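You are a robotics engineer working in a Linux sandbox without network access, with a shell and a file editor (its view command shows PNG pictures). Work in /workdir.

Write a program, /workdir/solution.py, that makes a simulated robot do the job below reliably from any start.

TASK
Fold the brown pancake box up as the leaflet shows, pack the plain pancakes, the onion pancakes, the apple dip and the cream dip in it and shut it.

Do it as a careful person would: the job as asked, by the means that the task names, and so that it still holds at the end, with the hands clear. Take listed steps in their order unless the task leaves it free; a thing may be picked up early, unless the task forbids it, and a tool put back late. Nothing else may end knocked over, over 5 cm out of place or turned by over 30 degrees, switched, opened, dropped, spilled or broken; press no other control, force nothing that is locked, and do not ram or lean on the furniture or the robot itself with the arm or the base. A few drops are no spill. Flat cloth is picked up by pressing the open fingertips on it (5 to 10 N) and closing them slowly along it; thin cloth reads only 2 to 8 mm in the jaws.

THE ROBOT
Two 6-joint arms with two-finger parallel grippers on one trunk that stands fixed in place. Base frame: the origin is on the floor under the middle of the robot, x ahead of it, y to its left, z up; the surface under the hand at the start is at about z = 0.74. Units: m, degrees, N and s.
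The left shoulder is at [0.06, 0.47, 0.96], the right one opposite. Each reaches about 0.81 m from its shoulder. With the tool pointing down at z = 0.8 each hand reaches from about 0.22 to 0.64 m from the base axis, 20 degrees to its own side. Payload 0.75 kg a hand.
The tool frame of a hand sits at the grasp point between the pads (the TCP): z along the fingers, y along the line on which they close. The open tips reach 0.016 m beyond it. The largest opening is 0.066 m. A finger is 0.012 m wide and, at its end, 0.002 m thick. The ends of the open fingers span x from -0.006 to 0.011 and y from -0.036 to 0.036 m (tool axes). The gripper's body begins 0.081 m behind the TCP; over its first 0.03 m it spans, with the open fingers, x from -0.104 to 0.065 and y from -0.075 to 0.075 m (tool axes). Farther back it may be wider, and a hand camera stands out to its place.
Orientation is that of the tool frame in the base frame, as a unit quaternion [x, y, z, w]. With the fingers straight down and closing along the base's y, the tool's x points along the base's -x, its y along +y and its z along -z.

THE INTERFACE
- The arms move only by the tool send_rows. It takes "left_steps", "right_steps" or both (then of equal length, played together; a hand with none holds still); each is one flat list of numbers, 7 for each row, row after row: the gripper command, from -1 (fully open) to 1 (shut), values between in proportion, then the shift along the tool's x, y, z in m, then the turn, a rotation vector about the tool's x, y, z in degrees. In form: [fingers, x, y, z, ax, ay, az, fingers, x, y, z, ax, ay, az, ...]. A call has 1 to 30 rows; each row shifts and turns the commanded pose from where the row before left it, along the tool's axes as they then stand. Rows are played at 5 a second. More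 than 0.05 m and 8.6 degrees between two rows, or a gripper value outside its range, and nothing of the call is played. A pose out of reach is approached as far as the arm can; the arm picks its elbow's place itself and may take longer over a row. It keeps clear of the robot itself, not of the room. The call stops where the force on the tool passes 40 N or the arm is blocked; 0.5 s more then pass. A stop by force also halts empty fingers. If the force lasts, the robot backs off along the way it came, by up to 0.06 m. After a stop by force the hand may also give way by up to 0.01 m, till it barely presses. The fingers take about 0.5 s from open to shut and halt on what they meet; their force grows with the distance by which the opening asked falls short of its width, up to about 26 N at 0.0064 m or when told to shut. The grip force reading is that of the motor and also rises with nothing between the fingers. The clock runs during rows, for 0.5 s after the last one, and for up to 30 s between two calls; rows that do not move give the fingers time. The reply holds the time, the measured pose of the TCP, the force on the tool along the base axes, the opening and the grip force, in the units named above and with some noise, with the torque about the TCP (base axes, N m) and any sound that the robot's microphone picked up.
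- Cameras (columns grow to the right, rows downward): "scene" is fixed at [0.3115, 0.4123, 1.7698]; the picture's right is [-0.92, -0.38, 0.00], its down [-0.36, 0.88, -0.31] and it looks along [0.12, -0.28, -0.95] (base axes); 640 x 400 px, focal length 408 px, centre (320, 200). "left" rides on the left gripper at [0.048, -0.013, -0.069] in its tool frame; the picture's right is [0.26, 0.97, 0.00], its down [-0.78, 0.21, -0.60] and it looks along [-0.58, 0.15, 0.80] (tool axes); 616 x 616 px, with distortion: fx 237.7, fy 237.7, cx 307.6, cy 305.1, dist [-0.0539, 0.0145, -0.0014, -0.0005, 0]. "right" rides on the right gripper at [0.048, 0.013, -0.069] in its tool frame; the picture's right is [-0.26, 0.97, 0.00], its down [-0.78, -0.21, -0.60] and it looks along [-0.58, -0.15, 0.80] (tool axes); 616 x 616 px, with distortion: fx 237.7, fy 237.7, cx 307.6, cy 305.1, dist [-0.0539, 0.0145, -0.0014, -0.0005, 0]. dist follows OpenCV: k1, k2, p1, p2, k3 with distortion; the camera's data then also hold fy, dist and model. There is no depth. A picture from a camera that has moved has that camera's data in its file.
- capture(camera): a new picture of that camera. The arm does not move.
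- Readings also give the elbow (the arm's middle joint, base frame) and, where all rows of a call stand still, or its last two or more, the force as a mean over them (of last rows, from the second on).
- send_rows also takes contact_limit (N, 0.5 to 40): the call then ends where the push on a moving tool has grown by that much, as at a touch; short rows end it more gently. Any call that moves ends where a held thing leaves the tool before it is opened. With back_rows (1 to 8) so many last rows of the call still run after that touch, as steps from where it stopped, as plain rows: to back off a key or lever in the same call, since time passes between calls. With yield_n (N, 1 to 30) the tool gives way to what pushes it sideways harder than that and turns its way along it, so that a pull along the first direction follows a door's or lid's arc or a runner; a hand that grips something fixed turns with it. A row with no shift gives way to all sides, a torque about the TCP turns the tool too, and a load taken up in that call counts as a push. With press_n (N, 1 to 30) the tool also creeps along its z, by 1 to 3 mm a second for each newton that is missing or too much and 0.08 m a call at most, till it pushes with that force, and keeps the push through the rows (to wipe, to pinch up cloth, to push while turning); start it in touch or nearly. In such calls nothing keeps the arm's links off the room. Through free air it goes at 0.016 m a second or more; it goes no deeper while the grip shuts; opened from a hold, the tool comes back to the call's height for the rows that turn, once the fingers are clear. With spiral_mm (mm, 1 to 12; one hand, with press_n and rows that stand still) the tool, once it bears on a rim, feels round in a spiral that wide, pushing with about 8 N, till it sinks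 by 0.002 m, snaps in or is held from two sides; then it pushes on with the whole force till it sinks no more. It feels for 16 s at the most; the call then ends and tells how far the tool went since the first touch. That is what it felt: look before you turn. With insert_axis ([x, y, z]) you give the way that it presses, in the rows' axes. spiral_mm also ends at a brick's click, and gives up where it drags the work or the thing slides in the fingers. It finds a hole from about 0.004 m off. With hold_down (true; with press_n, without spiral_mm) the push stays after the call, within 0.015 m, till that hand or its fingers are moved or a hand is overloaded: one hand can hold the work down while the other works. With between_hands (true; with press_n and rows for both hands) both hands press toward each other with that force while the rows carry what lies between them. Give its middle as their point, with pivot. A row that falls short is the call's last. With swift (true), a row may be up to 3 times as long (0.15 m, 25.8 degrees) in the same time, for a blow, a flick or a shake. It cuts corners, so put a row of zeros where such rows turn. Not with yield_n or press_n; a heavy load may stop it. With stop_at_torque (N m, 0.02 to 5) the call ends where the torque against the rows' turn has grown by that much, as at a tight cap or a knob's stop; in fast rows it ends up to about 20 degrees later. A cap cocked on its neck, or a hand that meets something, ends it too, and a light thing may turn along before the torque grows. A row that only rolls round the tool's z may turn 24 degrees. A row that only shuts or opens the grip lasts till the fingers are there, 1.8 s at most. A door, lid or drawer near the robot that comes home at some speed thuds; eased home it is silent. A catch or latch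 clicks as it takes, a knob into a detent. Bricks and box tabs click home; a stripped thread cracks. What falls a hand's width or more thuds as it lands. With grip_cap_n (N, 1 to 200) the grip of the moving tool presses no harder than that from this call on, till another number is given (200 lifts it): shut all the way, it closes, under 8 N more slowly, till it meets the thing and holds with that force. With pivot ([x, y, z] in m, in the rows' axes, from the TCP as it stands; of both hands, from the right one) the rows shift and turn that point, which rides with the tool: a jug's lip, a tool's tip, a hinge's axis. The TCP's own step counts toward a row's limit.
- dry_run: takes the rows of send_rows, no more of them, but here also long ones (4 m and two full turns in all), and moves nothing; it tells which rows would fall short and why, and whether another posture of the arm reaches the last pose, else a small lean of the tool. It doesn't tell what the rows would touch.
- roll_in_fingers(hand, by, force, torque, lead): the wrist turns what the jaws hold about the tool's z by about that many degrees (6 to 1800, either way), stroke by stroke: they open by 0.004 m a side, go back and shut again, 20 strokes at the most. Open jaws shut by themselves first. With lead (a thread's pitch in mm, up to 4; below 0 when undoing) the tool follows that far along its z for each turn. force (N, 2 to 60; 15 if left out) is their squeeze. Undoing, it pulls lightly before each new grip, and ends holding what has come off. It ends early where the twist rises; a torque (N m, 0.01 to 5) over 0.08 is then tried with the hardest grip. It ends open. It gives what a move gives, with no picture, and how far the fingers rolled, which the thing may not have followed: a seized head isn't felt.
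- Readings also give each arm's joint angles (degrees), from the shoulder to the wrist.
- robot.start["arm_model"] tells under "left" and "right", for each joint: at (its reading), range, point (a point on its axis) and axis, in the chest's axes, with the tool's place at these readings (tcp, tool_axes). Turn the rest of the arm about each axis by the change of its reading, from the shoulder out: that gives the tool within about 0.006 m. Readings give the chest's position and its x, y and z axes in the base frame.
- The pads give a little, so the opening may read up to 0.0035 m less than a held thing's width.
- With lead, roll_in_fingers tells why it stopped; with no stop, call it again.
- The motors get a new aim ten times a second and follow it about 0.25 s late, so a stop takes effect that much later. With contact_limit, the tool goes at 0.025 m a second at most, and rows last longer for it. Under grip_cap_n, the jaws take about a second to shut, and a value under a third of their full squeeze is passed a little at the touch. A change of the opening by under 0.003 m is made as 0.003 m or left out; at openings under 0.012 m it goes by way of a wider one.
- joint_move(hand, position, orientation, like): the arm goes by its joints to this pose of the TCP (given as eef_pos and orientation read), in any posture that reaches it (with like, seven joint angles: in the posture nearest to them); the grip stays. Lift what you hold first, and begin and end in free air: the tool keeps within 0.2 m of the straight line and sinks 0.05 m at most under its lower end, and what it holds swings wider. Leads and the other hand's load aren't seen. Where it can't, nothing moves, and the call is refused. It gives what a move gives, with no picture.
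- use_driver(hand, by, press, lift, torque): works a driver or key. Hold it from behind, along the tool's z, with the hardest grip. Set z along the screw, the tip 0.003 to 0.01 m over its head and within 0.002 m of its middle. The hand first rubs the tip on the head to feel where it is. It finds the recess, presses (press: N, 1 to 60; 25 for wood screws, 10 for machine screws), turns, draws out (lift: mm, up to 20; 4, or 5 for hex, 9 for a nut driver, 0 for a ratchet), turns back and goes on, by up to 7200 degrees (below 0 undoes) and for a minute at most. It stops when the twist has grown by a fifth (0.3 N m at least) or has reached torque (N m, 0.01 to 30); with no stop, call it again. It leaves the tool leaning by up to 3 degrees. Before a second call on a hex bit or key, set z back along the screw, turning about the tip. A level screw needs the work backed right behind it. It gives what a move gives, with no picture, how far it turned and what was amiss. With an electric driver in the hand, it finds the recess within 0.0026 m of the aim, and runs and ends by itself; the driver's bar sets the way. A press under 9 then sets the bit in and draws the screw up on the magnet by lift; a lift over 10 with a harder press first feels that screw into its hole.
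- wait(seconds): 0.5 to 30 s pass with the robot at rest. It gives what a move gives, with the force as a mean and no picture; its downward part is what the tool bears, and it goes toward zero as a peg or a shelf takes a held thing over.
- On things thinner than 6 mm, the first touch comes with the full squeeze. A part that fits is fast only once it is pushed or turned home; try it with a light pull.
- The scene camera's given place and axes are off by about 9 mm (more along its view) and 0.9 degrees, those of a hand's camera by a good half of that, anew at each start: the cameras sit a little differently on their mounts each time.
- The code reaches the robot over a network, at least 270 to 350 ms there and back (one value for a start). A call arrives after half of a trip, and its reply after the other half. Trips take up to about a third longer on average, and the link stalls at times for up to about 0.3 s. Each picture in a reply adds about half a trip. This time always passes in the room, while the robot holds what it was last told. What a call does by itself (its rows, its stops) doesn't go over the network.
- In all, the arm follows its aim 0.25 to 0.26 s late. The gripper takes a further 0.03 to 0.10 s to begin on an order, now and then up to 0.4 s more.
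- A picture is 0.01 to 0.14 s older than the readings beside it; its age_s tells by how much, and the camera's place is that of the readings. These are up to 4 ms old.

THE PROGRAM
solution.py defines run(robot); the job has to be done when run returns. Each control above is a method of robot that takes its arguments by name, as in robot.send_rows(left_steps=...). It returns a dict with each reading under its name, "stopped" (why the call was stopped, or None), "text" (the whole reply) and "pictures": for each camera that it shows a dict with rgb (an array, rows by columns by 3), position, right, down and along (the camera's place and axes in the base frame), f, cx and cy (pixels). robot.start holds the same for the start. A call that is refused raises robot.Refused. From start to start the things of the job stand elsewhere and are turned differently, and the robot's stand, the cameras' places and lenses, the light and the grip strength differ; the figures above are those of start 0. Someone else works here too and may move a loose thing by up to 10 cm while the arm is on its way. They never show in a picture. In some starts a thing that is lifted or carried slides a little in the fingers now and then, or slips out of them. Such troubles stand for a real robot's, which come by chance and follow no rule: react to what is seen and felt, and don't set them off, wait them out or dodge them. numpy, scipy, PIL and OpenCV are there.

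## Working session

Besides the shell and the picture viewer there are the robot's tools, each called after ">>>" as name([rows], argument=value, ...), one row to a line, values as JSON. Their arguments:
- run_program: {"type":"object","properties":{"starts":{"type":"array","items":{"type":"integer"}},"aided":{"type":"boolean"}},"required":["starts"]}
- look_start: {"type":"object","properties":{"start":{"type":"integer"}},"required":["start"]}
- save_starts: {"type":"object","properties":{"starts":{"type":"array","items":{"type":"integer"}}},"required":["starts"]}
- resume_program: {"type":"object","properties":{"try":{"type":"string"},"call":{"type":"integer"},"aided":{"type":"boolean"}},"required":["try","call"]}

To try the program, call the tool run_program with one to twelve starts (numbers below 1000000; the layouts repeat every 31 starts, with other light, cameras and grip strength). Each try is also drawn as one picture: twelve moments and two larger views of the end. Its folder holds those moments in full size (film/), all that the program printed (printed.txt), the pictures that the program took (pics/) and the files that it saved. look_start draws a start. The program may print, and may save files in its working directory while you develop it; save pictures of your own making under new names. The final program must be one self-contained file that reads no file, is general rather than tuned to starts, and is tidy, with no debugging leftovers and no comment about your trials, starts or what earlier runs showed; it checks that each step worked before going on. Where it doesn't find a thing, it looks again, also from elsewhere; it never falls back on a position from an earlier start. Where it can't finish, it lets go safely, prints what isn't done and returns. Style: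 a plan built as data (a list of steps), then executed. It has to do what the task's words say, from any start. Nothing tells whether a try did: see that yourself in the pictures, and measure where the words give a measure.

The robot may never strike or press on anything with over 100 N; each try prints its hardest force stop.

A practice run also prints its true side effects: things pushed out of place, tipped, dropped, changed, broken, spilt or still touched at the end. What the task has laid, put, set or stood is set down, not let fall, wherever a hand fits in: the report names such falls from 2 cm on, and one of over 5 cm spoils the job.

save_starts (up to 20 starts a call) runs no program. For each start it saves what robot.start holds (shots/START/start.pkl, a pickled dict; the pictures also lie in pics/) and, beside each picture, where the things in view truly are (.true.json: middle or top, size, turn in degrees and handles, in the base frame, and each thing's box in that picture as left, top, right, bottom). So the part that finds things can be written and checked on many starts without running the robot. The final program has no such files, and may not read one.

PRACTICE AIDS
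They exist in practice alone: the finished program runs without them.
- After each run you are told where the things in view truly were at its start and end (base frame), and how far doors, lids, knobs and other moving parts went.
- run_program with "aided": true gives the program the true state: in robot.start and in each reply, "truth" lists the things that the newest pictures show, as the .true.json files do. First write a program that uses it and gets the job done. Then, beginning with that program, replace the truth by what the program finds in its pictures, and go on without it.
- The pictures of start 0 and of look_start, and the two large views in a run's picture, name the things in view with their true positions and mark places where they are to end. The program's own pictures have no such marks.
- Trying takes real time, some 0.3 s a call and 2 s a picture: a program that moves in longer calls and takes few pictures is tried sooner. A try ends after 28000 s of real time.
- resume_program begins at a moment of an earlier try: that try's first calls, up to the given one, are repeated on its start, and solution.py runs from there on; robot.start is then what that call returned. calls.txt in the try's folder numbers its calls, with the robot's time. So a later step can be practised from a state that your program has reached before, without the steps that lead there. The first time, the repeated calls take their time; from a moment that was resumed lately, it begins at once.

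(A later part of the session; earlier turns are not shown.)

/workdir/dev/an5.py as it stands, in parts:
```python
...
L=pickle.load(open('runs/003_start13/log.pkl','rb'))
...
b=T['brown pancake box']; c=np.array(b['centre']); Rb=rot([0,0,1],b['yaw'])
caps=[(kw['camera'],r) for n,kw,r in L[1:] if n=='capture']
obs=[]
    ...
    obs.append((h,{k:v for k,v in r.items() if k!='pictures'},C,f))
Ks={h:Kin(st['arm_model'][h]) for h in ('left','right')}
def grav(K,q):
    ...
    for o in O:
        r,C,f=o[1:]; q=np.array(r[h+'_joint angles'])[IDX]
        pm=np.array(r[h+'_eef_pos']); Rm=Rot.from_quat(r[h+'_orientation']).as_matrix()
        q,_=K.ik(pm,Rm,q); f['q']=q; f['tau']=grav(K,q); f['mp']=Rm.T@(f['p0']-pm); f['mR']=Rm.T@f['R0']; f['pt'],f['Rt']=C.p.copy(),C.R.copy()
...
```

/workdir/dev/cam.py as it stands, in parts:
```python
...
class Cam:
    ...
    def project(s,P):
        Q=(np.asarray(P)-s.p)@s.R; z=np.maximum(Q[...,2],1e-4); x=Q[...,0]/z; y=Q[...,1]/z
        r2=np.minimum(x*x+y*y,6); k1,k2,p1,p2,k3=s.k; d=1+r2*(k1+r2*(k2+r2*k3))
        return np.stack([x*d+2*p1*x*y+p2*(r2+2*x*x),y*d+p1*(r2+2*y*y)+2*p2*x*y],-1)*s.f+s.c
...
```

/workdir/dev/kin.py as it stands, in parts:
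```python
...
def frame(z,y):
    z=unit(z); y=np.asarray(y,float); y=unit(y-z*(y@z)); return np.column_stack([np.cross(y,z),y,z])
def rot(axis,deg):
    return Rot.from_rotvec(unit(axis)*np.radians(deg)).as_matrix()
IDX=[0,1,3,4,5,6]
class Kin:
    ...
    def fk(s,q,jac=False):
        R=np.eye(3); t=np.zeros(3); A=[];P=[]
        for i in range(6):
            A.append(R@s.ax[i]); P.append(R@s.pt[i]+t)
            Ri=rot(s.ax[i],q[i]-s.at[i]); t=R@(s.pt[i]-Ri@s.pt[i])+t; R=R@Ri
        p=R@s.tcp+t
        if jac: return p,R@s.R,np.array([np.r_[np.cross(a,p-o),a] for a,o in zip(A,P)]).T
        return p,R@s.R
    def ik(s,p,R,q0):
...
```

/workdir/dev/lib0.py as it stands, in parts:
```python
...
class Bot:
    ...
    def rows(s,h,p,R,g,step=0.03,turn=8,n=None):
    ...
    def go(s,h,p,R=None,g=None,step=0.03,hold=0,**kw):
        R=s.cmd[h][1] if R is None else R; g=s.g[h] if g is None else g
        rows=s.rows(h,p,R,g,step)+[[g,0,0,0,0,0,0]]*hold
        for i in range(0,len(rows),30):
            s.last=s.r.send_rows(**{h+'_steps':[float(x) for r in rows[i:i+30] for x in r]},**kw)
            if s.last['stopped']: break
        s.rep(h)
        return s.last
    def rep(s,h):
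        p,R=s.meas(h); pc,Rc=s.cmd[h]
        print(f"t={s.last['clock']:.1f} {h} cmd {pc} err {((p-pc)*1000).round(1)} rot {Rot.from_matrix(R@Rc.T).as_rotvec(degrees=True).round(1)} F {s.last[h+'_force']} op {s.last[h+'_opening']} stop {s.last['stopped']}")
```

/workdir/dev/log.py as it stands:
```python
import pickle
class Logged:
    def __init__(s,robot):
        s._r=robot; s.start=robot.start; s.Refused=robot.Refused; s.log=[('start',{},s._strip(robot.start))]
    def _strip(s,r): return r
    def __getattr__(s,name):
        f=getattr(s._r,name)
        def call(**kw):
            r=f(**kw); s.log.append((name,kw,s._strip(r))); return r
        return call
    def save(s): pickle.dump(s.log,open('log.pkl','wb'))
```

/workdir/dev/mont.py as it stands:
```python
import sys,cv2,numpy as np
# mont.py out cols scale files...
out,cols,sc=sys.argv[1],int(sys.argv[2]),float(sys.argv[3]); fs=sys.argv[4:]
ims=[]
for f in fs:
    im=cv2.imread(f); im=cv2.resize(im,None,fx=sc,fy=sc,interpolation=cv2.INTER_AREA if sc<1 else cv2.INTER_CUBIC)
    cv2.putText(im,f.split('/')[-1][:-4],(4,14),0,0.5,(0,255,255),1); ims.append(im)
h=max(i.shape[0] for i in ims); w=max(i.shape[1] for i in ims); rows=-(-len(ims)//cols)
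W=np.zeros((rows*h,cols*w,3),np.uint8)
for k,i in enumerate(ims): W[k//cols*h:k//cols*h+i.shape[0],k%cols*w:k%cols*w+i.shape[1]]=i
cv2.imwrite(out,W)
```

```bash
cd /workdir; python3 - <<'E'
s=open('dev/an5.py').read()
s=s.replace("caps=[(kw['camera'],r) for n,kw,r in L[1:] if n=='capture']","caps=[(kw['camera'],{**L[i-1][2],**r}) for i,(n,kw,r) in enumerate(L) if n=='capture']\nprint([r for n,kw,r in L if n=='capture'][0].keys())")
open('dev/an5.py','w').write(s)
E
python3 dev/an5.py
```

```text
dict_keys(['stopped', 'text', 'taken', 'truth', 'pictures'])
left
[ 0.05 -0.01 -0.07] [[0.255, 0.967, -0.001], [-0.776, 0.204, -0.597], [-0.577, 0.153, 0.802]]
off 393 off [ 0.43  0.19 -0.03 -2.93  2.31  4.06] mount [ 3.75 -0.3   2.65 -0.23  0.37 -0.12] 
   flex [-0.  0. -0. -0. -0.  0.] play [ 0.  0. -0. -0. -0.  0.] box [ 4.11 -1.01 -0.57] 
   rms [1.93 2.48 2.69 0.28 0.33 0.37]
off+flex 368 off [ 0.4   0.01  0.32 -2.97  2.29  4.15] mount [ 3.74 -0.73  2.12 -0.3   0.47 -0.12] 
   flex [-0.    0.05 -0.14 -0.33 -0.17  0.24] play [-0.  0.  0.  0. -0.  0.] box [ 3.54 -0.98 -0.58] 
   rms [1.92 2.55 2.45 0.29 0.33 0.36]
off+play 387 off [ 0.39  0.24 -0.08 -2.91  2.28  4.1 ] mount [ 3.78 -0.49  2.3  -0.27  0.38 -0.12] 
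   flex [-0.  0. -0. -0. -0.  0.] play [ 0.    0.06 -0.02 -0.07 -0.06 -0.01] box [ 3.82 -0.97 -0.62] 
   rms [1.92 2.52 2.66 0.28 0.32 0.37]
all 367 off [ 0.41 -0.02  0.27 -2.97  2.3   4.14] mount [ 3.77 -0.67  2.15 -0.29  0.45 -0.12] 
   flex [ 0.    0.05 -0.14 -0.38 -0.06 -0.06] play [ 0.   -0.    0.07  0.03 -0.04  0.02] box [ 3.69 -0.99 -0.58] 
   rms [1.93 2.52 2.44 0.29 0.33 0.36]
[ 22.  -4. 125.  33.  64. -78.] [ 0.    4.3   3.47 -0.39 -0.1   0.02] [-0.97  0.07  2.21  0.05 -0.2  -0.06]
[ 49.  22. 105. -10.  51.  47.] [ 0.    6.85  3.32  0.13  0.08 -0.01] [ 0.1   2.02 -1.92 -0.13 -0.07 -0.23]
[ 25.  21. 106.  41.  45. -72.] [ 0.    6.89  3.46 -0.33  0.02  0.01] [ 1.12  1.28  0.14  0.04  0.13 -0.14]
[ 16.   7. 120.  40.  73.  -0.] [ 0.    5.13  3.08 -0.37 -0.26  0.04] [-0.25  0.69  0.42  0.1   0.04 -0.25]
[ 36.  29.  80.  19.  74. -46.] [ 0.    7.97  3.84 -0.29  0.01  0.02] [ 0.18  0.13  0.07  0.23  0.06 -0.21]
[ 53.  33.  85. -45.  77.  49.] [ 0.    7.98  3.5   0.51 -0.22 -0.06] [ 4.26 -4.62  5.49 -0.12  1.21  0.99]
[41. 47. 40. -0. 93. 98.] [ 0.    9.43  4.    0.09 -0.01 -0.  ] [ 0.87  5.81 -1.26 -0.68  0.37 -0.13]
[ 38.  65.  13.  25. 117.  81.] [ 0.    9.95  3.74 -0.22 -0.16 -0.01] [ 5.94 -1.69  6.94 -0.47  0.28  0.17]
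[  47.   -2.  158. -138.   31.  136.] [ 0.    3.3   2.25  0.11 -0.62 -0.03] [ 0.51  1.52 -1.03 -0.19 -0.11 -0.23]
[  32.   -5.  152. -173.    9.  173.] [ 0.    3.51  2.77  0.01 -0.59 -0.  ] [ 1.01  2.02 -0.95 -0.24 -0.13 -0.14]
[ 64.  21. 100. -38.  49.  90.] [0.   7.07 3.68 0.38 0.04 0.01] [ 0.26  0.43 -1.69 -0.15 -0.2  -0.07]
[  56.   20.  128. -122.   41.  104.] [ 0.    6.03  2.74  0.22 -0.62 -0.06] [ 0.08  2.17 -0.26 -0.22  0.02 -0.35]
[ 65.  26. 107. -69.  58.  77.] [ 0.    7.06  3.15  0.48 -0.34 -0.05] [ 1.35  1.68 -2.41 -0.11 -0.32 -0.35]
[ 65.  11. 130. -51.  50. 120.] [ 0.    5.    2.62  0.35 -0.29 -0.  ] [-0.13 -0.68  0.31  0.02  0.1   0.18]
[ 66.  26. 102. -40.  89.  65.] [ 0.    6.77  2.87  0.45 -0.45 -0.07] [ 1.07 -4.22 -0.15  0.44  0.19  0.46]
[ 57.  17. 119. -89.  53. 129.] [ 0.    6.15  3.11  0.46 -0.48 -0.  ] [ 0.51 -3.17 -0.41  0.14 -0.16  0.54]
[ 79.   4. 146. -66.  67. 156.] [ 0.    3.55  1.85  0.35 -0.62  0.01] [-1.6  -0.19  0.78 -0.1   0.02 -0.03]
[ 49.  25.  87. -14.  72.  58.] [ 0.    7.5   3.72  0.23 -0.03 -0.02] [ 0.85 -0.61 -1.78  0.28  0.02  0.09]
[ 61.  37.  74. -52.  90.  14.] [ 0.    8.46  3.66  0.59 -0.24 -0.07] [ 2.54 -3.75 -3.14  0.54 -0.22  0.57]
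right
[ 0.05  0.01 -0.07] [[-0.257, 0.966, 0.0], [-0.775, -0.206, -0.597], [-0.577, -0.154, 0.802]]
off 72 off [-0.5  -0.22 -0.04  0.82  0.94  2.19] mount [-3.16 -4.03  4.57 -0.17 -0.65  0.12] 
   flex [ 0. -0. -0. -0. -0. -0.] play [ 0. -0. -0. -0. -0. -0.] box [ 0.03 -0.04  0.51] 
   rms [1.06 2.3  1.17 0.29 0.13 0.18]
off+flex 69 off [-0.51  0.15 -0.08  0.87  1.04  2.11] mount [-3.04 -3.92  3.61 -0.15 -0.66  0.12] 
   flex [ 0.   -0.02 -0.06 -0.14 -0.06  0.  ] play [ 0.  0. -0. -0. -0.  0.] box [-0.06 -0.29  0.48] 
   rms [0.98 2.32 1.24 0.27 0.13 0.17]
off+play 71 off [-0.5  -0.16 -0.04  0.85  0.96  2.12] mount [-3.15 -4.12  4.43 -0.16 -0.63  0.12] 
   flex [-0. -0. -0.  0. -0. -0.] play [ 0.   -0.04 -0.01 -0.04 -0.04 -0.03] box [ 0.01 -0.09  0.5 ] 
   rms [1.04 2.3  1.17 0.27 0.13 0.18]
all 68 off [-0.51  0.06 -0.02  0.88  1.03  2.1 ] mount [-3.09 -3.96  3.88 -0.15 -0.66  0.12] 
   flex [-0.   -0.01 -0.06  0.15 -0.   -0.89] play [-0.    0.02 -0.   -0.06 -0.03  0.02] box [-0.05 -0.26  0.49] 
   rms [0.99 2.31 1.22 0.27 0.12 0.17]
[56. 34. 86. 23. 37. 30.] [ 0.    8.42  3.89 -0.1   0.34  0.04] [-0.88  0.38 -0.73  0.03 -0.19 -0.04]
[ 58.  37.  73.  39.  29. -87.] [ 0.    9.12  4.32 -0.29  0.37 -0.04] [ 0.61 -0.97  1.13 -0.1   0.09 -0.03]
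[ 61.  32.  89.  27.  26. -51.] [ 0.    8.37  3.96 -0.16  0.41 -0.01] [-0.12 -2.79 -0.1   0.1  -0.01  0.  ]
[ 62.  28.  88. -18.  24. -41.] [ 0.    8.26  4.17  0.03  0.52 -0.05] [ 0.29  1.65  1.   -0.17  0.11 -0.05]
[59. 37. 69. 31. 46. -4.] [ 0.    9.09  4.36 -0.26  0.37  0.04] [-2.98  6.86  2.94 -0.85 -0.12 -0.62]
[ 64.  19.  99. -17.  36.  10.] [ 0.    7.23  3.99  0.12  0.4  -0.02] [ 0.47  0.18  1.36 -0.15  0.1   0.07]
[ 57.  34.  88.  31.  21. -15.] [ 0.    8.53  3.99 -0.11  0.45  0.03] [ 0.55 -0.94 -0.87  0.15 -0.07  0.01]
[ 53.  25.  96.  25.  42. -76.] [ 0.    7.54  3.78 -0.25  0.22 -0.01] [ 0.25  1.58  0.25 -0.21 -0.01  0.05]
[  56.   26.  108.  102.    8. -136.] [ 0.    7.35  3.51 -0.12 -0.24 -0.03] [ 0.33  1.24  0.72  0.    0.02 -0.01]
[  51.   26.  110.   91.   26. -130.] [ 0.    7.23  3.32 -0.28 -0.3  -0.02] [-0.28 -0.03  0.27 -0.11  0.03 -0.04]
[ 64.  45.  58.  -5.  48. -21.] [ 0.    9.69  4.35  0.02  0.44 -0.02] [-0.6   1.98  1.29 -0.27  0.09 -0.14]
[ 52.  30. 104.  62.  29. -20.] [ 0.    7.53  3.36 -0.21  0.03  0.05] [-0.75  1.06  0.94 -0.37 -0.11 -0.03]
[ 60.  40.  81.   3.  25. -16.] [ 0.    8.96  4.   -0.03  0.52 -0.01] [ 0.99 -1.25 -1.09  0.21 -0.05  0.11]
[ 61.  36.  90.  29.  10. -57.] [ 0.    8.58  3.88 -0.09  0.5  -0.02] [-0.12 -3.62 -0.42  0.12 -0.05 -0.12]
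[ 67.  33.  97. -56.  22.  92.] [0.   8.08 3.58 0.23 0.13 0.02] [ 1.34 -0.28 -2.26  0.11 -0.35  0.01]
[ 63.  36.  77.  12.  40. -35.] [ 0.    8.85  4.11 -0.13  0.4  -0.01] [-0.97  1.31  0.42 -0.16 -0.01 -0.08]
```

```bash
cd /workdir && cat dev/lib0.py dev/kin.py dev/log.py > solution.py; cat >> solution.py <<'E'
def run(robot):
    robot=Logged(robot)
    try: main(robot)
    finally: robot.save()
def main(robot):
    b=Bot(robot); rep=b.rep
    D=frame([0,0,-1],[0,1,0])
    def jm(h,p,R):
        b.last=robot.joint_move(hand=h,position=list(p),orientation=list(Rot.from_matrix(R).as_quat())); b.cmd[h]=(np.array(p),R); rep(h)
    jm('left',[0.35,0.2,0.9],D)
    jm('right',[0.3,-0.2,1.0],D)
    # right camera looks along +y
    mR=np.array([[-0.257, 0.966, 0.0], [-0.775, -0.206, -0.597], [-0.577, -0.154, 0.802]]).T
    Rc=np.column_stack([[1,0,0],[0,0,-1],[0,1,0]])@rot([0,0,1],180)@rot([1,0,0],20)
    R=Rc@mR.T
    b.go('right',np.array([0.35,-0.0,0.94])-R@[0.048,0.013,-0.069],R)
    for yaw,g in [(0,-1),(90,-1),(90,1),(-90,1),(-90,-1),(-45,1),(0,1)]:
        b.go('left',[0.35,0.2,0.9],rot([0,0,1],yaw)@D,g=g,hold=3); robot.capture(camera='right')
    b.go('right',[0.3,-0.25,1.0],D)
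    b.go('left',[0.35,0.2,0.80],D)
    for z in [0.79,0.788,0.786,0.788,0.79,0.792,0.794,0.796,0.798,0.80,0.802,0.804,0.80,0.796,0.792,0.788,0.77,0.76,0.755,0.75,0.745,0.74,0.735,0.74,0.745,0.75,0.755,0.76,0.765,0.77,0.78]:
        b.go('left',[0.35,0.2,z],D)
    b.last=robot.wait(seconds=5); rep('left')
    for y in [0.202,0.204,0.206,0.208,0.206,0.204,0.202,0.2,0.198,0.196]:
        b.go('left',[0.35,y,0.78],D)
E

```

```text
(no output)
```

>>> run_program(starts=[13])

```text
start 13: the program ran to its end; ended at 84 s after 61 calls; force stops 1, the hardest at 41 N; side effects: none; picture: runs/004_start13/film.png
truly, at the start (base frame, m): brown pancake box middle [0.341, 0.166, 0.741], turned -86.0 degrees; plain pancakes middle [0.478, -0.209, 0.757], turned 86.0 degrees; brown pancake box inside top [0.345, 0.166, 0.743], turned -86.0 degrees; onion pancakes middle [0.578, -0.133, 0.757], turned 86.0 degrees; apple dip middle [0.483, -0.127, 0.757], turned 86.0 degrees; cream dip middle [0.573, -0.215, 0.757], turned 86.0 degrees; brown pancake box right front ear middle [0.251, 0.028, 0.741], turned to -0.0 degrees (shut 90.0, open 0.0); brown pancake box front wall middle [0.241, 0.159, 0.741], turned to 0.0 degrees (shut 90.0, open 0.0); brown pancake box right outer wall middle [0.35, 0.031, 0.741], turned to 0.0 degrees (shut 90.0, open 0.0); brown pancake box right wall top middle [0.352, -0.004, 0.741], turned to 0.0 degrees (shut 90.0, open 0.0); small red tray middle [0.528, -0.171, 0.746], turned 86.0 degrees; brown pancake box right inner wall middle [0.355, -0.038, 0.741], turned to 0.0 degrees (shut 90.0, open 0.0); brown pancake box right back ear middle [0.449, 0.042, 0.741], turned to 0.0 degrees (shut 90.0, open 0.0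); brown pancake box back wall middle [0.441, 0.172, 0.741], turned to -0.0 degrees (shut 90.0, open 0.0); brown pancake box left front ear middle [0.233, 0.29, 0.741], turned to -0.0 degrees (shut 90.0, open 0.0); brown pancake box left outer wall middle [0.332, 0.3, 0.741], turned to 0.0 degrees (shut 90.0, open 0.0)
truly, at the end (base frame, m): brown pancake box middle [0.342, 0.163, 0.741], turned -86.0 degrees; plain pancakes middle [0.478, -0.209, 0.757], turned 86.0 degrees; brown pancake box inside top [0.346, 0.163, 0.743], turned -86.0 degrees; onion pancakes middle [0.578, -0.133, 0.757], turned 86.0 degrees; apple dip middle [0.483, -0.127, 0.757], turned 86.0 degrees; cream dip middle [0.573, -0.215, 0.757], turned 86.0 degrees; brown pancake box left outer wall middle [0.333, 0.298, 0.742], turned to 0.0 degrees (shut 90.0, open 0.0); brown pancake box back wall middle [0.443, 0.17, 0.741], turned to -0.0 degrees (shut 90.0, open 0.0); brown pancake box front wall middle [0.242, 0.156, 0.742], turned to 0.0 degrees (shut 90.0, open 0.0); brown pancake box left back ear middle [0.432, 0.301, 0.742], turned to 0.0 degrees (shut 90.0, open 0.0); brown pancake box left wall top middle [0.331, 0.333, 0.742], turned to -0.0 degrees (shut 90.0, open 0.0); brown pancake box left front ear middle [0.234, 0.287, 0.742], turned to 0.0 degrees (shut 90.0, open 0.0); brown pancake box left inner wall middle [0.328, 0.367, 0.742], turned to -0.0 degrees (shut 90.0, open 0.0); brown pancake box right outer wall middle [0.352, 0.029, 0.742], turned to 0.0 degrees (shut 90.0, open 0.0); brown pancake box lid middle [0.541, 0.177, 0.741], turned to 0.0 degrees (shut 90.0, open 0.0); brown pancake box right back ear middle [0.45, 0.039, 0.742], turned to 0.0 degrees (shut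 90.0, open 0.0)
truly, parts that move: brown pancake box right front ear turns from 90 (shut) to 0 (open) degrees: -0 at the start, -0 to -0 on the way, -0 at the end; brown pancake box front wall turns from 90 (shut) to 0 (open) degrees: 0 at the start, 0 to 0 on the way, 0 at the end; brown pancake box right outer wall turns from 90 (shut) to 0 (open) degrees: 0 at the start, 0 to 0 on the way, 0 at the end; brown pancake box right wall top turns from 90 (shut) to 0 (open) degrees: 0 at the start, 0 to 0 on the way, 0 at the end; brown pancake box right inner wall turns from 90 (shut) to 0 (open) degrees: 0 at the start, 0 to 0 on the way, 0 at the end; brown pancake box right back ear turns from 90 (shut) to 0 (open) degrees: 0 at the start, 0 to 0 on the way, 0 at the end; brown pancake box back wall turns from 90 (shut) to 0 (open) degrees: -0 at the start, -0 to -0 on the way, -0 at the end; brown pancake box left front ear turns from 90 (shut) to 0 (open) degrees: -0 at the start, -0 to -0 on the way, 0 at the end
 passed its limit at 41 N (the readings are from after the stop); the commanded pose is now the measured one
t=58.5 left cmd [0.35 0.2  0.74] err [-0.2  0.9 19.4] rot [ 0.5 -0.3 -0.1] F [-4.5, 3.4, 11.4] op 0.0 stop None
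t=59.5 left cmd [0.35  0.2   0.735] err [ 0.   0.5 24.2] rot [ 0.3 -0.3 -0.1] F [-8.6, 7.2, 22.6] op 0.0 stop None
t=60.5 left cmd [0.35 0.2  0.74] err [ 0.   0.7 19.3] rot [ 0.3 -0.3 -0.1] F [-7.8, 7.2, 12.8] op 0.0 stop None
t=61.5 left cmd [0.35  0.2   0.745] err [-0.4  1.4 14.6] rot [ 0.5 -0.1 -0.1] F [-2.6, 2.4, 0.6] op 0.0001 stop None
t=62.5 left cmd [0.35 0.2  0.75] err [-2.3  3.   9.8] rot [ 1.   0.3 -0.1] F [1.3, -1.6, -5.0] op 0.0 stop None
t=63.6 left cmd [0.35  0.2   0.755] err [-2.7  3.1  7.4] rot [ 1.1  0.5 -0.1] F [5.0, -4.6, -8.3] op 0.0 stop None
t=64.6 left cmd [0.35 0.2  0.76] err [-3.1  3.7  7. ] rot [ 1.1  0.6 -0.1] F [4.8, -3.8, -7.3] op 0.0 stop None
t=65.6 left cmd [0.35  0.2   0.765] err [-3.1  3.7  7.6] rot [ 1.1  0.6 -0.1] F [3.6, -3.8, -7.3] op 0.0 stop None
t=66.7 left cmd [0.35 0.2  0.77] err [-3.5  4.1  7.1] rot [ 1.1  0.6 -0.1] F [3.0, -2.4, -8.3] op 0.0 stop None
t=67.7 left cmd [0.35 0.2  0.78] err [-3.6  4.5  6.8] rot [ 1.1  0.6 -0.1] F [3.0, -2.5, -7.2] op 0.0 stop None
t=73.5 left cmd [0.35 0.2  0.78] err [-3.4  4.2  8.1] rot [ 1.1  0.6 -0.1] F [3.0, -2.8, -7.0] op 0.0 stop None
t=74.5 left cmd [0.35  0.202 0.78 ] err [-3.3  2.1  8.3] rot [ 1.1  0.6 -0.1] F [5.0, -5.4, -6.8] op 0.0 stop None
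t=75.6 left cmd [0.35  0.204 0.78 ] err [-2.2  1.6  8.1] rot [ 1.1  0.6 -0.1] F [6.3, -6.0, -6.5] op 0.0 stop None
t=76.6 left cmd [0.35  0.206 0.78 ] err [-2.1  1.4  8.9] rot [ 1.1  0.6 -0.1] F [8.2, -7.6, -6.7] op 0.0 stop None
t=77.6 left cmd [0.35  0.208 0.78 ] err [-1.9  1.   9.4] rot [ 1.1  0.6 -0.1] F [7.9, -7.5, -5.2] op 0.0 stop None
t=78.6 left cmd [0.35  0.206 0.78 ] err [-1.8  3.   9.5] rot [ 1.1  0.6 -0.1] F [2.8, -2.0, -4.7] op 0.0 stop None
t=79.7 left cmd [0.35  0.204 0.78 ] err [-2.   4.5  9.6] rot [ 1.1  0.5 -0.2] F [0.5, 0.8, -4.5] op 0.0 stop None
t=80.7 left cmd [0.35  0.202 0.78 ] err [-3.5  4.4 10.1] rot [ 1.   0.5 -0.2] F [-0.8, 0.9, -4.7] op 0.0 stop None
t=81.7 left cmd [0.35 0.2  0.78] err [-3.3  4.5 10.9] rot [ 0.9  0.3 -0.2] F [-2.1, 3.1, -3.0] op 0.0 stop None
t=82.7 left cmd [0.35  0.198 0.78 ] err [-3.1  4.4 12.5] rot [ 0.9  0.3 -0.2] F [-3.1, 3.1, -1.3] op 0.0 stop None
t=83.7 left cmd [0.35  0.196 0.78 ] err [-2.1  3.7 14. ] rot [ 0.7  0.2 -0.2] F [-5.3, 5.7, 0.1] op 0.0 stop None
```

```bash
cd /workdir; sed 's/ op .* stop None//; s/left cmd//' runs/004_start13/printed.txt | head -34 | cut -c1-130; ls runs/004_start13/pics/*.png; python3 dev/mont.py pics/a.png 3 1 $(ls runs/004_start13/pics/*right.png | tail -7 | head -6)
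```

```text
t=1.6  [0.35 0.2  0.9 ] err [ -2.9   1.  -11. ] rot [1.1 1.3 0. ] F [9.0, -8.7, -2.1]
t=3.0 right cmd [ 0.3 -0.2  1. ] err [ 0.7 -0.2 -8.3] rot [-1.1  1.   0. ] F [8.5, 8.7, 1.9]
t=6.7 right cmd [0.3502 0.0795 0.9097] err [-4.  -3.8 -9.8] rot [-1.1  0.5  0.1] F [-10.3, -13.3, -0.5]
t=8.3  [0.35 0.2  0.9 ] err [ -3.    1.4 -10.7] rot [ 1.1  1.3 -0.1] F [5.9, -5.9, -2.8]
t=12.6  [0.35 0.2  0.9 ] err [ -2.6   2.5 -10.5] rot [ 1.1  1.2 -0.3] F [4.9, -5.2, -3.2]
t=15.1  [0.35 0.2  0.9 ] err [ -2.7   2.6 -10.4] rot [1.1 1.2 0. ] F [6.9, -5.0, -0.7]
t=21.6  [0.35 0.2  0.9 ] err [-2.   2.2 -9.5] rot [1.  1.  0.2] F [6.5, -6.3, -0.6]
t=24.0  [0.35 0.2  0.9 ] err [-1.8  2.1 -9.5] rot [ 0.9  0.9 -0. ] F [5.7, -5.3, -0.9]
t=27.1  [0.35 0.2  0.9 ] err [-2.6  2.8 -9.2] rot [ 1.1  1.2 -0.6] F [0.9, -1.7, -2.0]
t=30.2  [0.35 0.2  0.9 ] err [-2.5  2.6 -9. ] rot [ 1.1  1.  -0.1] F [4.1, -3.0, -0.4]
t=34.3 right cmd [ 0.3  -0.25  1.  ] err [ 0.1  2.7 -7.3] rot [-0.5  0.6  0.5] F [7.8, 7.2, 1.2]
t=35.9  [0.35 0.2  0.8 ] err [-2.   0.8 -3.5] rot [ 0.5  0.2 -0.1] F [0.2, -0.8, 4.0]
t=37.0  [0.35 0.2  0.79] err [-2.3  0.9 -3.1] rot [ 0.5  0.2 -0.1] F [1.6, -1.1, 4.9]
t=38.0  [0.35  0.2   0.788] err [-2.8  1.  -3.5] rot [ 0.5  0.2 -0.1] F [0.2, 0.0, 4.3]
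t=39.0  [0.35  0.2   0.786] err [-2.5  1.1 -3. ] rot [ 0.5  0.2 -0.1] F [0.3, -0.4, 4.4]
t=40.1  [0.35  0.2   0.788] err [-2.7  1.2 -5.5] rot [ 0.5  0.2 -0.1] F [0.4, -0.6, 0.4]
t=41.1  [0.35 0.2  0.79] err [-3.4  2.2 -7.3] rot [ 0.7  0.6 -0.1] F [0.1, 0.1, -1.0]
t=42.1  [0.35  0.2   0.792] err [-4.2  3.1 -9.2] rot [ 0.9  0.8 -0.1] F [2.8, -1.7, -4.0]
t=43.2  [0.35  0.2   0.794] err [ -5.5   4.  -11. ] rot [ 1.3  1.1 -0.1] F [2.1, -3.8, -7.2]
t=44.2  [0.35  0.2   0.796] err [ -5.7   4.1 -12.5] rot [ 1.3  1.1 -0.1] F [3.1, -4.1, -7.1]
t=45.2  [0.35  0.2   0.798] err [ -6.5   5.3 -14.1] rot [ 1.5  1.5 -0.1] F [1.5, -1.3, -8.3]
t=46.2  [0.35 0.2  0.8 ] err [ -6.4   5.  -13.2] rot [ 1.4  1.4 -0.1] F [3.0, -2.8, -7.0]
t=47.2  [0.35  0.2   0.802] err [ -6.3   4.9 -14. ] rot [ 1.4  1.4 -0.1] F [3.0, -2.3, -6.3]
t=48.2  [0.35  0.2   0.804] err [ -6.3   5.  -14.2] rot [ 1.5  1.4 -0.1] F [2.4, -2.0, -8.5]
t=49.2  [0.35 0.2  0.8 ] err [ -5.8   4.5 -10.1] rot [ 1.3  1.1 -0.1] F [1.1, -1.5, -2.8]
t=50.2  [0.35  0.2   0.796] err [-4.3  3.2 -6.3] rot [ 0.9  0.8 -0.1] F [-1.1, 1.5, 0.9]
t=51.3  [0.35  0.2   0.792] err [-2.5  2.  -3.2] rot [0.5 0.3 0. ] F [-2.4, 1.6, 4.1]
t=52.3  [0.35  0.2   0.788] err [-2.1  1.4 -2.1] rot [0.3 0.2 0. ] F [1.0, -1.3, 4.5]
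t=53.3  [0.35 0.2  0.77] err [-1.8  2.  -0.8] rot [0.3 0.2 0. ] F [1.1, -2.2, 4.2]
t=54.3  [0.35 0.2  0.76] err [-2.   2.3 -0.7] rot [0.3 0.2 0. ] F [-0.4, -0.4, 7.0]
t=55.4  [0.35  0.2   0.755] err [-1.9  2.3  4.1] rot [0.3 0.2 0. ] F [-4.8, 3.7, 20.6]
t=56.4  [0.35 0.2  0.75] err [-1.7  2.1  9. ] rot [ 0.3  0.1 -0.1] F [-9.2, 9.7, 30.0]
t=57.5  [0.35  0.2   0.745] err [-0.7  1.9 14.5] rot [ 0.5 -0.1  0. ] F [1.1, 0.1, 1.7] op 0.0 stop stopped in row 1 (left hand): 
t=58.5  [0.35 0.2  0.74] err [-0.2  0.9 19.4] rot [ 0.5 -0.3 -0.1] F [-4.5, 3.4, 11.4]
runs/004_start13/pics/000_left.png
runs/004_start13/pics/000_right.png
runs/004_start13/pics/000_scene.png
runs/004_start13/pics/006_right.png
runs/004_start13/pics/009_right.png
runs/004_start13/pics/011_right.png
runs/004_start13/pics/014_right.png
runs/004_start13/pics/016_right.png
runs/004_start13/pics/019_right.png
runs/004_start13/pics/021_right.png
```

View /workdir/pics/a.png

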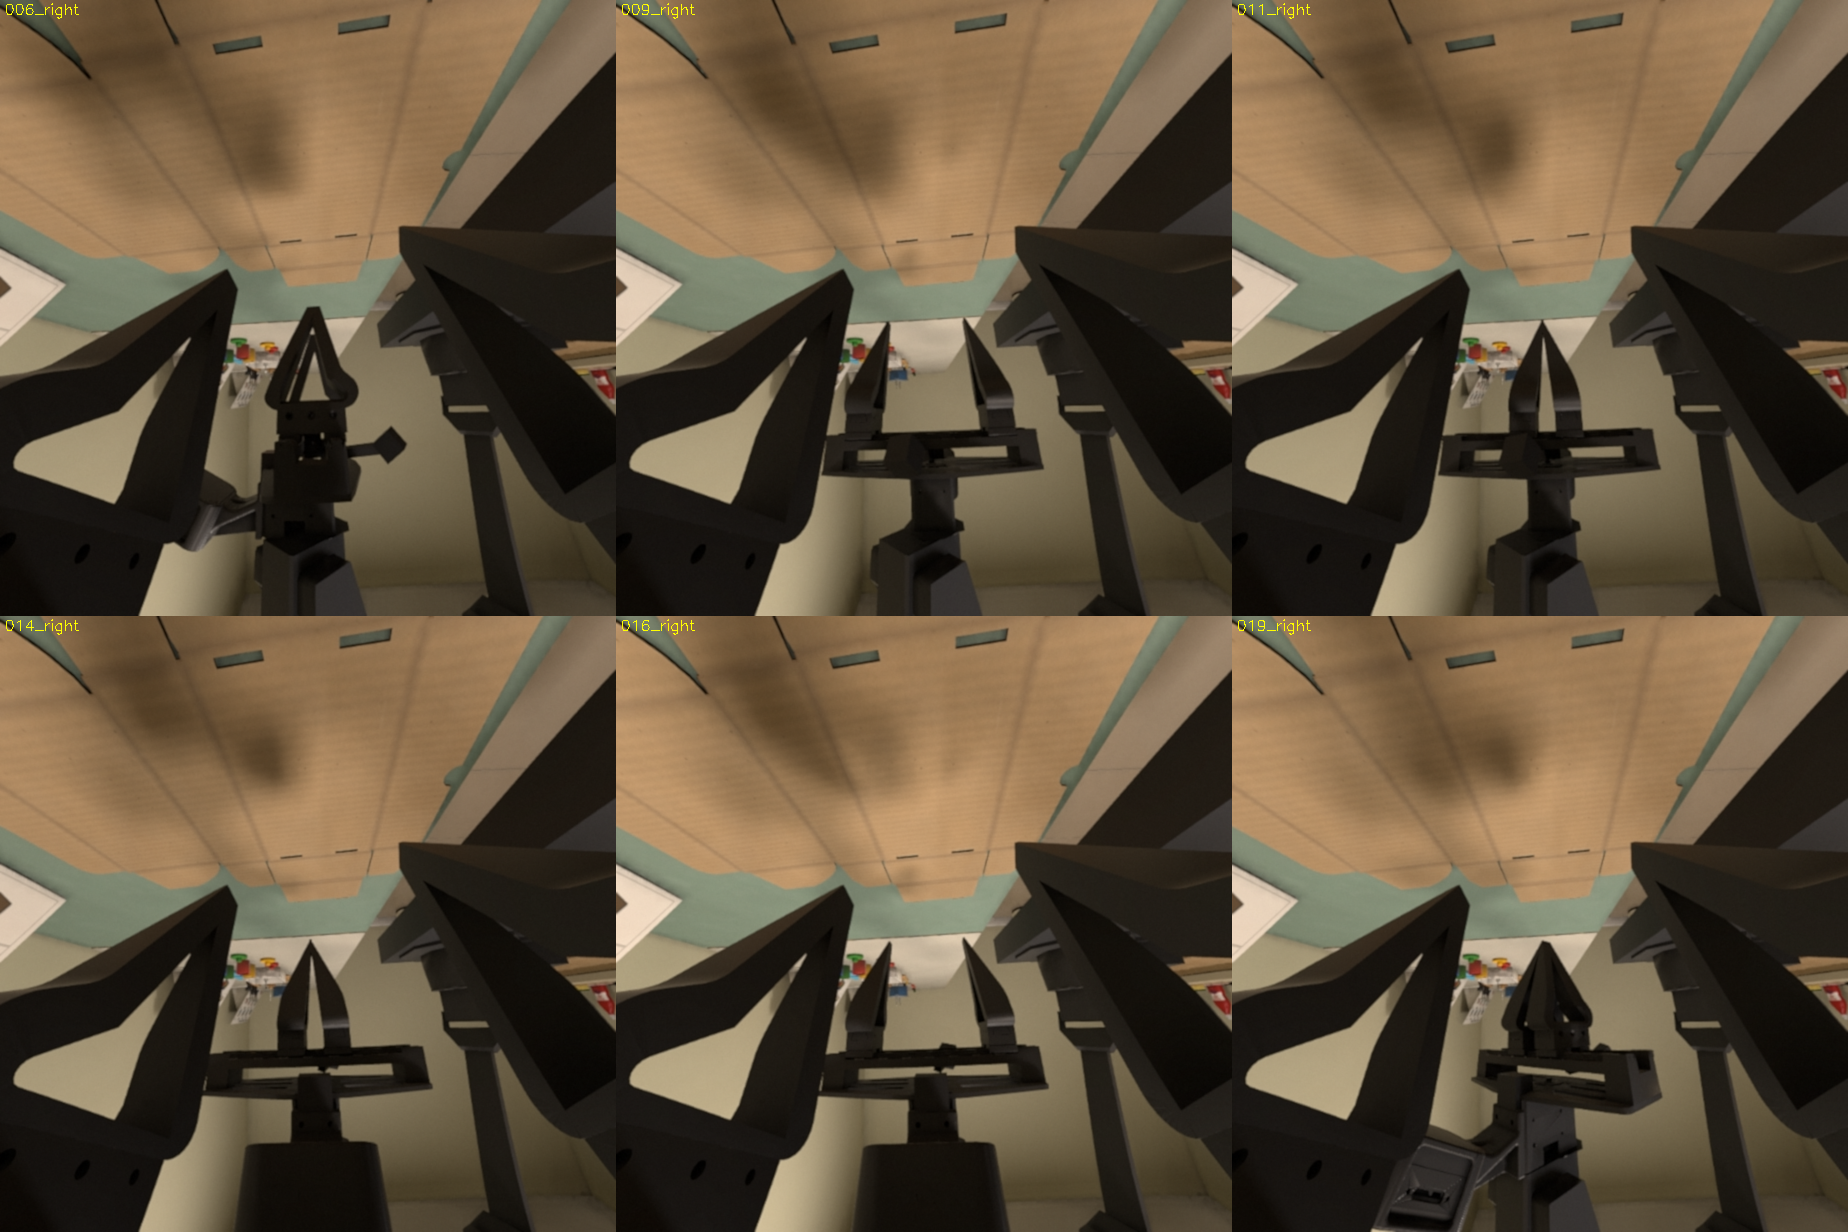

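```bash
cd /workdir; cat > dev/an6.py <<'E'
import sys,pickle; sys.path.insert(0,'dev')
from kin import *; from cam import *
L=pickle.load(open('runs/004_start13/log.pkl','rb')); st=L[0][2]
Ks={h:Kin(st['arm_model'][h]) for h in ('left','right')}
off={'left':np.array([0.43,0.19,-0.03,-2.93,2.31,4.06]),'right':np.array([-0.5,-0.22,-0.04,0.82,0.94,2.19])}
def true(r,h):
    pm=np.array(r[h+'_eef_pos']); Rm=Rot.from_quat(r[h+'_orientation']).as_matrix()
    q,_=Ks[h].ik(pm,Rm,np.array(r[h+'_joint angles'])[IDX]); return Ks[h].fk(q+off[h]),(pm,Rm)
caps=[{**L[i-1][2],**r} for i,(n,kw,r) in enumerate(L) if n=='capture']
out=[]
for k,ax in [(6,0),(1,1),(2,1)]:
    r=caps[k]; C=Cam(r['pictures']['right']); (p,R),(pm,Rm)=true(r,'right')
    mp=Rm.T@(C.p-pm); mR=Rm.T@C.R
    C.p=p+R@(mp+np.array([-3.16,-4.03,4.57])*1e-3); C.R=R@Rot.from_rotvec([-0.17,-0.65,0.12],degrees=True).as_matrix()@mR
    (p,R),_=true(r,'left'); S=3
    a,z=np.meshgrid(np.arange(-110,90,1/S)*1e-3,np.arange(-200,30,1/S)*1e-3)
    P=p+a[...,None]*R[:,ax]+z[...,None]*R[:,2]; uv=C.project(P).astype(np.float32)
    im=cv2.remap(C.rgb[...,::-1],uv[...,0],uv[...,1],cv2.INTER_CUBIC); im=(255*(im/255.)**0.5).astype(np.uint8)
    for v in range(-200,100,20):
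        cv2.putText(im,str(v),(int((v+110)*S)-12,12),0,0.4,(0,0,255),1); cv2.putText(im,str(v),(0,int((v+200)*S)+4),0,0.4,(0,0,255),1)
        for w in range(-200,100,20): cv2.drawMarker(im,(int((v+110)*S),int((w+200)*S)),(255,255,0),0,5,1)
    out.append(im)
cv2.imwrite('pics/a.png',np.hstack(out))
E
python3 dev/an6.py
```

```text
(no output)
```

View /workdir/pics/a.png

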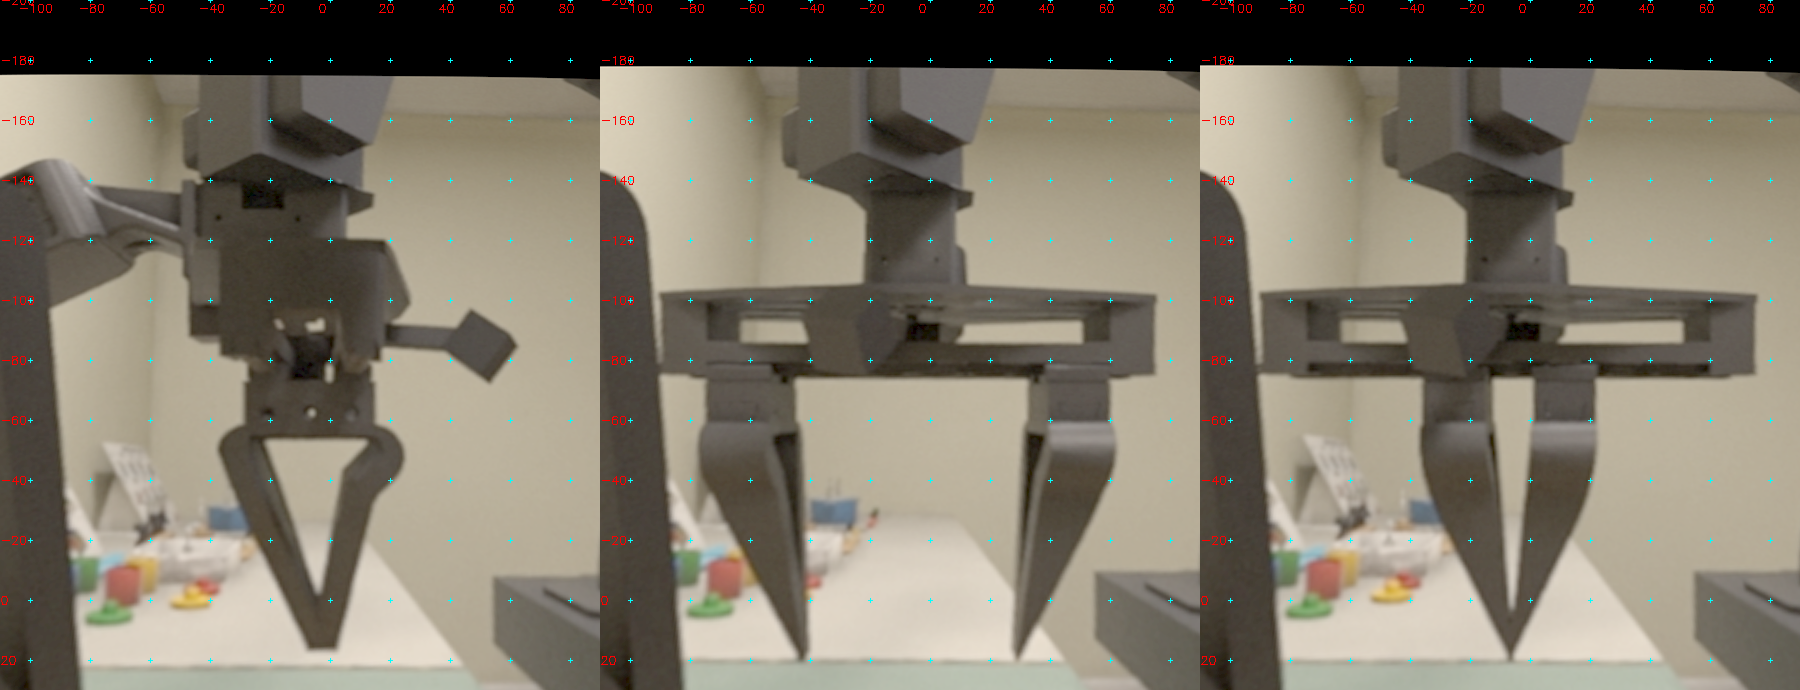

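```bash
cd /workdir && cat dev/lib0.py dev/kin.py dev/log.py > solution.py; cat >> solution.py <<'E'
def run(robot):
    robot=Logged(robot)
    try: main(robot)
    finally: robot.save()
def main(robot):
    b=Bot(robot); rng=np.random.default_rng(1)
    K={h:Kin(robot.start['arm_model'][h]) for h in ('left','right')}
    data=[]
    for q0 in ([10,10,115,0,50,0],[5,35,70,30,40,40],[15,50,35,-20,70,-40],[20,-10,135,40,50,60]):
        q={h:np.array(q0,float) for h in K}
        for h in K:
            p,R=K[h].fk(q[h]); b.last=robot.joint_move(hand=h,position=list(p),orientation=list(Rot.from_matrix(R).as_quat())); b.cmd[h]=(p,R)
        for k in range(24):
            kw={}; s=rng.choice([0.5,1,2.5])
            for h in K:
                while True:
                    qn=q[h]+rng.normal(0,s,6)*[1,1,1,2,2,2]-(q[h]-q0)*0.15; p,R=K[h].fk(qn)
                    if p[2]>0.83 and np.linalg.norm(p-b.cmd[h][0])<0.1: break
                q[h]=qn; kw[h+'_steps']=[float(x) for r in b.rows(h,p,R,-1,n=4) for x in r]
            b.last=robot.send_rows(**kw)
            data.append(({h:q[h].copy() for h in K},{k:v for k,v in b.last.items()},k))
            if b.last['stopped']: print(b.last['stopped'])
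    pickle.dump(data,open('data.pkl','wb'))
E
python3 - <<'E'
import sys,pickle; sys.path.insert(0,'dev')
from kin import *
st=pickle.load(open('shots/13/start.pkl','rb')); K=Kin(st['arm_model']['left'])
for q in ([10,10,115,0,50,0],[5,35,70,30,40,40],[15,50,35,-20,70,-40],[20,-10,135,40,50,60]): print(K.fk(q)[0])
E
```

```text
[0.42825942 0.40509526 0.87401826]
[0.68166263 0.3512608  0.9469025 ]
[0.70490334 0.36361854 0.96364668]
[0.29903845 0.27839356 0.92394645]
```

```bash
cd /workdir && python3 - <<'E'
s=open('solution.py').read()
s=s.replace("""    for q0 in ([10,10,115,0,50,0],[5,35,70,30,40,40],[15,50,35,-20,70,-40],[20,-10,135,40,50,60]):
        q={h:np.array(q0,float) for h in K}
        for h in K:""","""    A,B,C,D=[10,8,112,0,50,0],[55,35,70,30,40,40],[55,50,35,-20,70,-40],[0,-10,135,40,50,60]
    for Q in ({'right':A,'left':B},{'right':D,'left':C},{'left':A,'right':B},{'left':D,'right':C}):
        q={h:np.array(Q[h],float) for h in K}
        for h in Q:""").replace("(q[h]-q0)","(q[h]-Q[h])")
open('solution.py','w').write(s)
E
```

```text
(no output)
```

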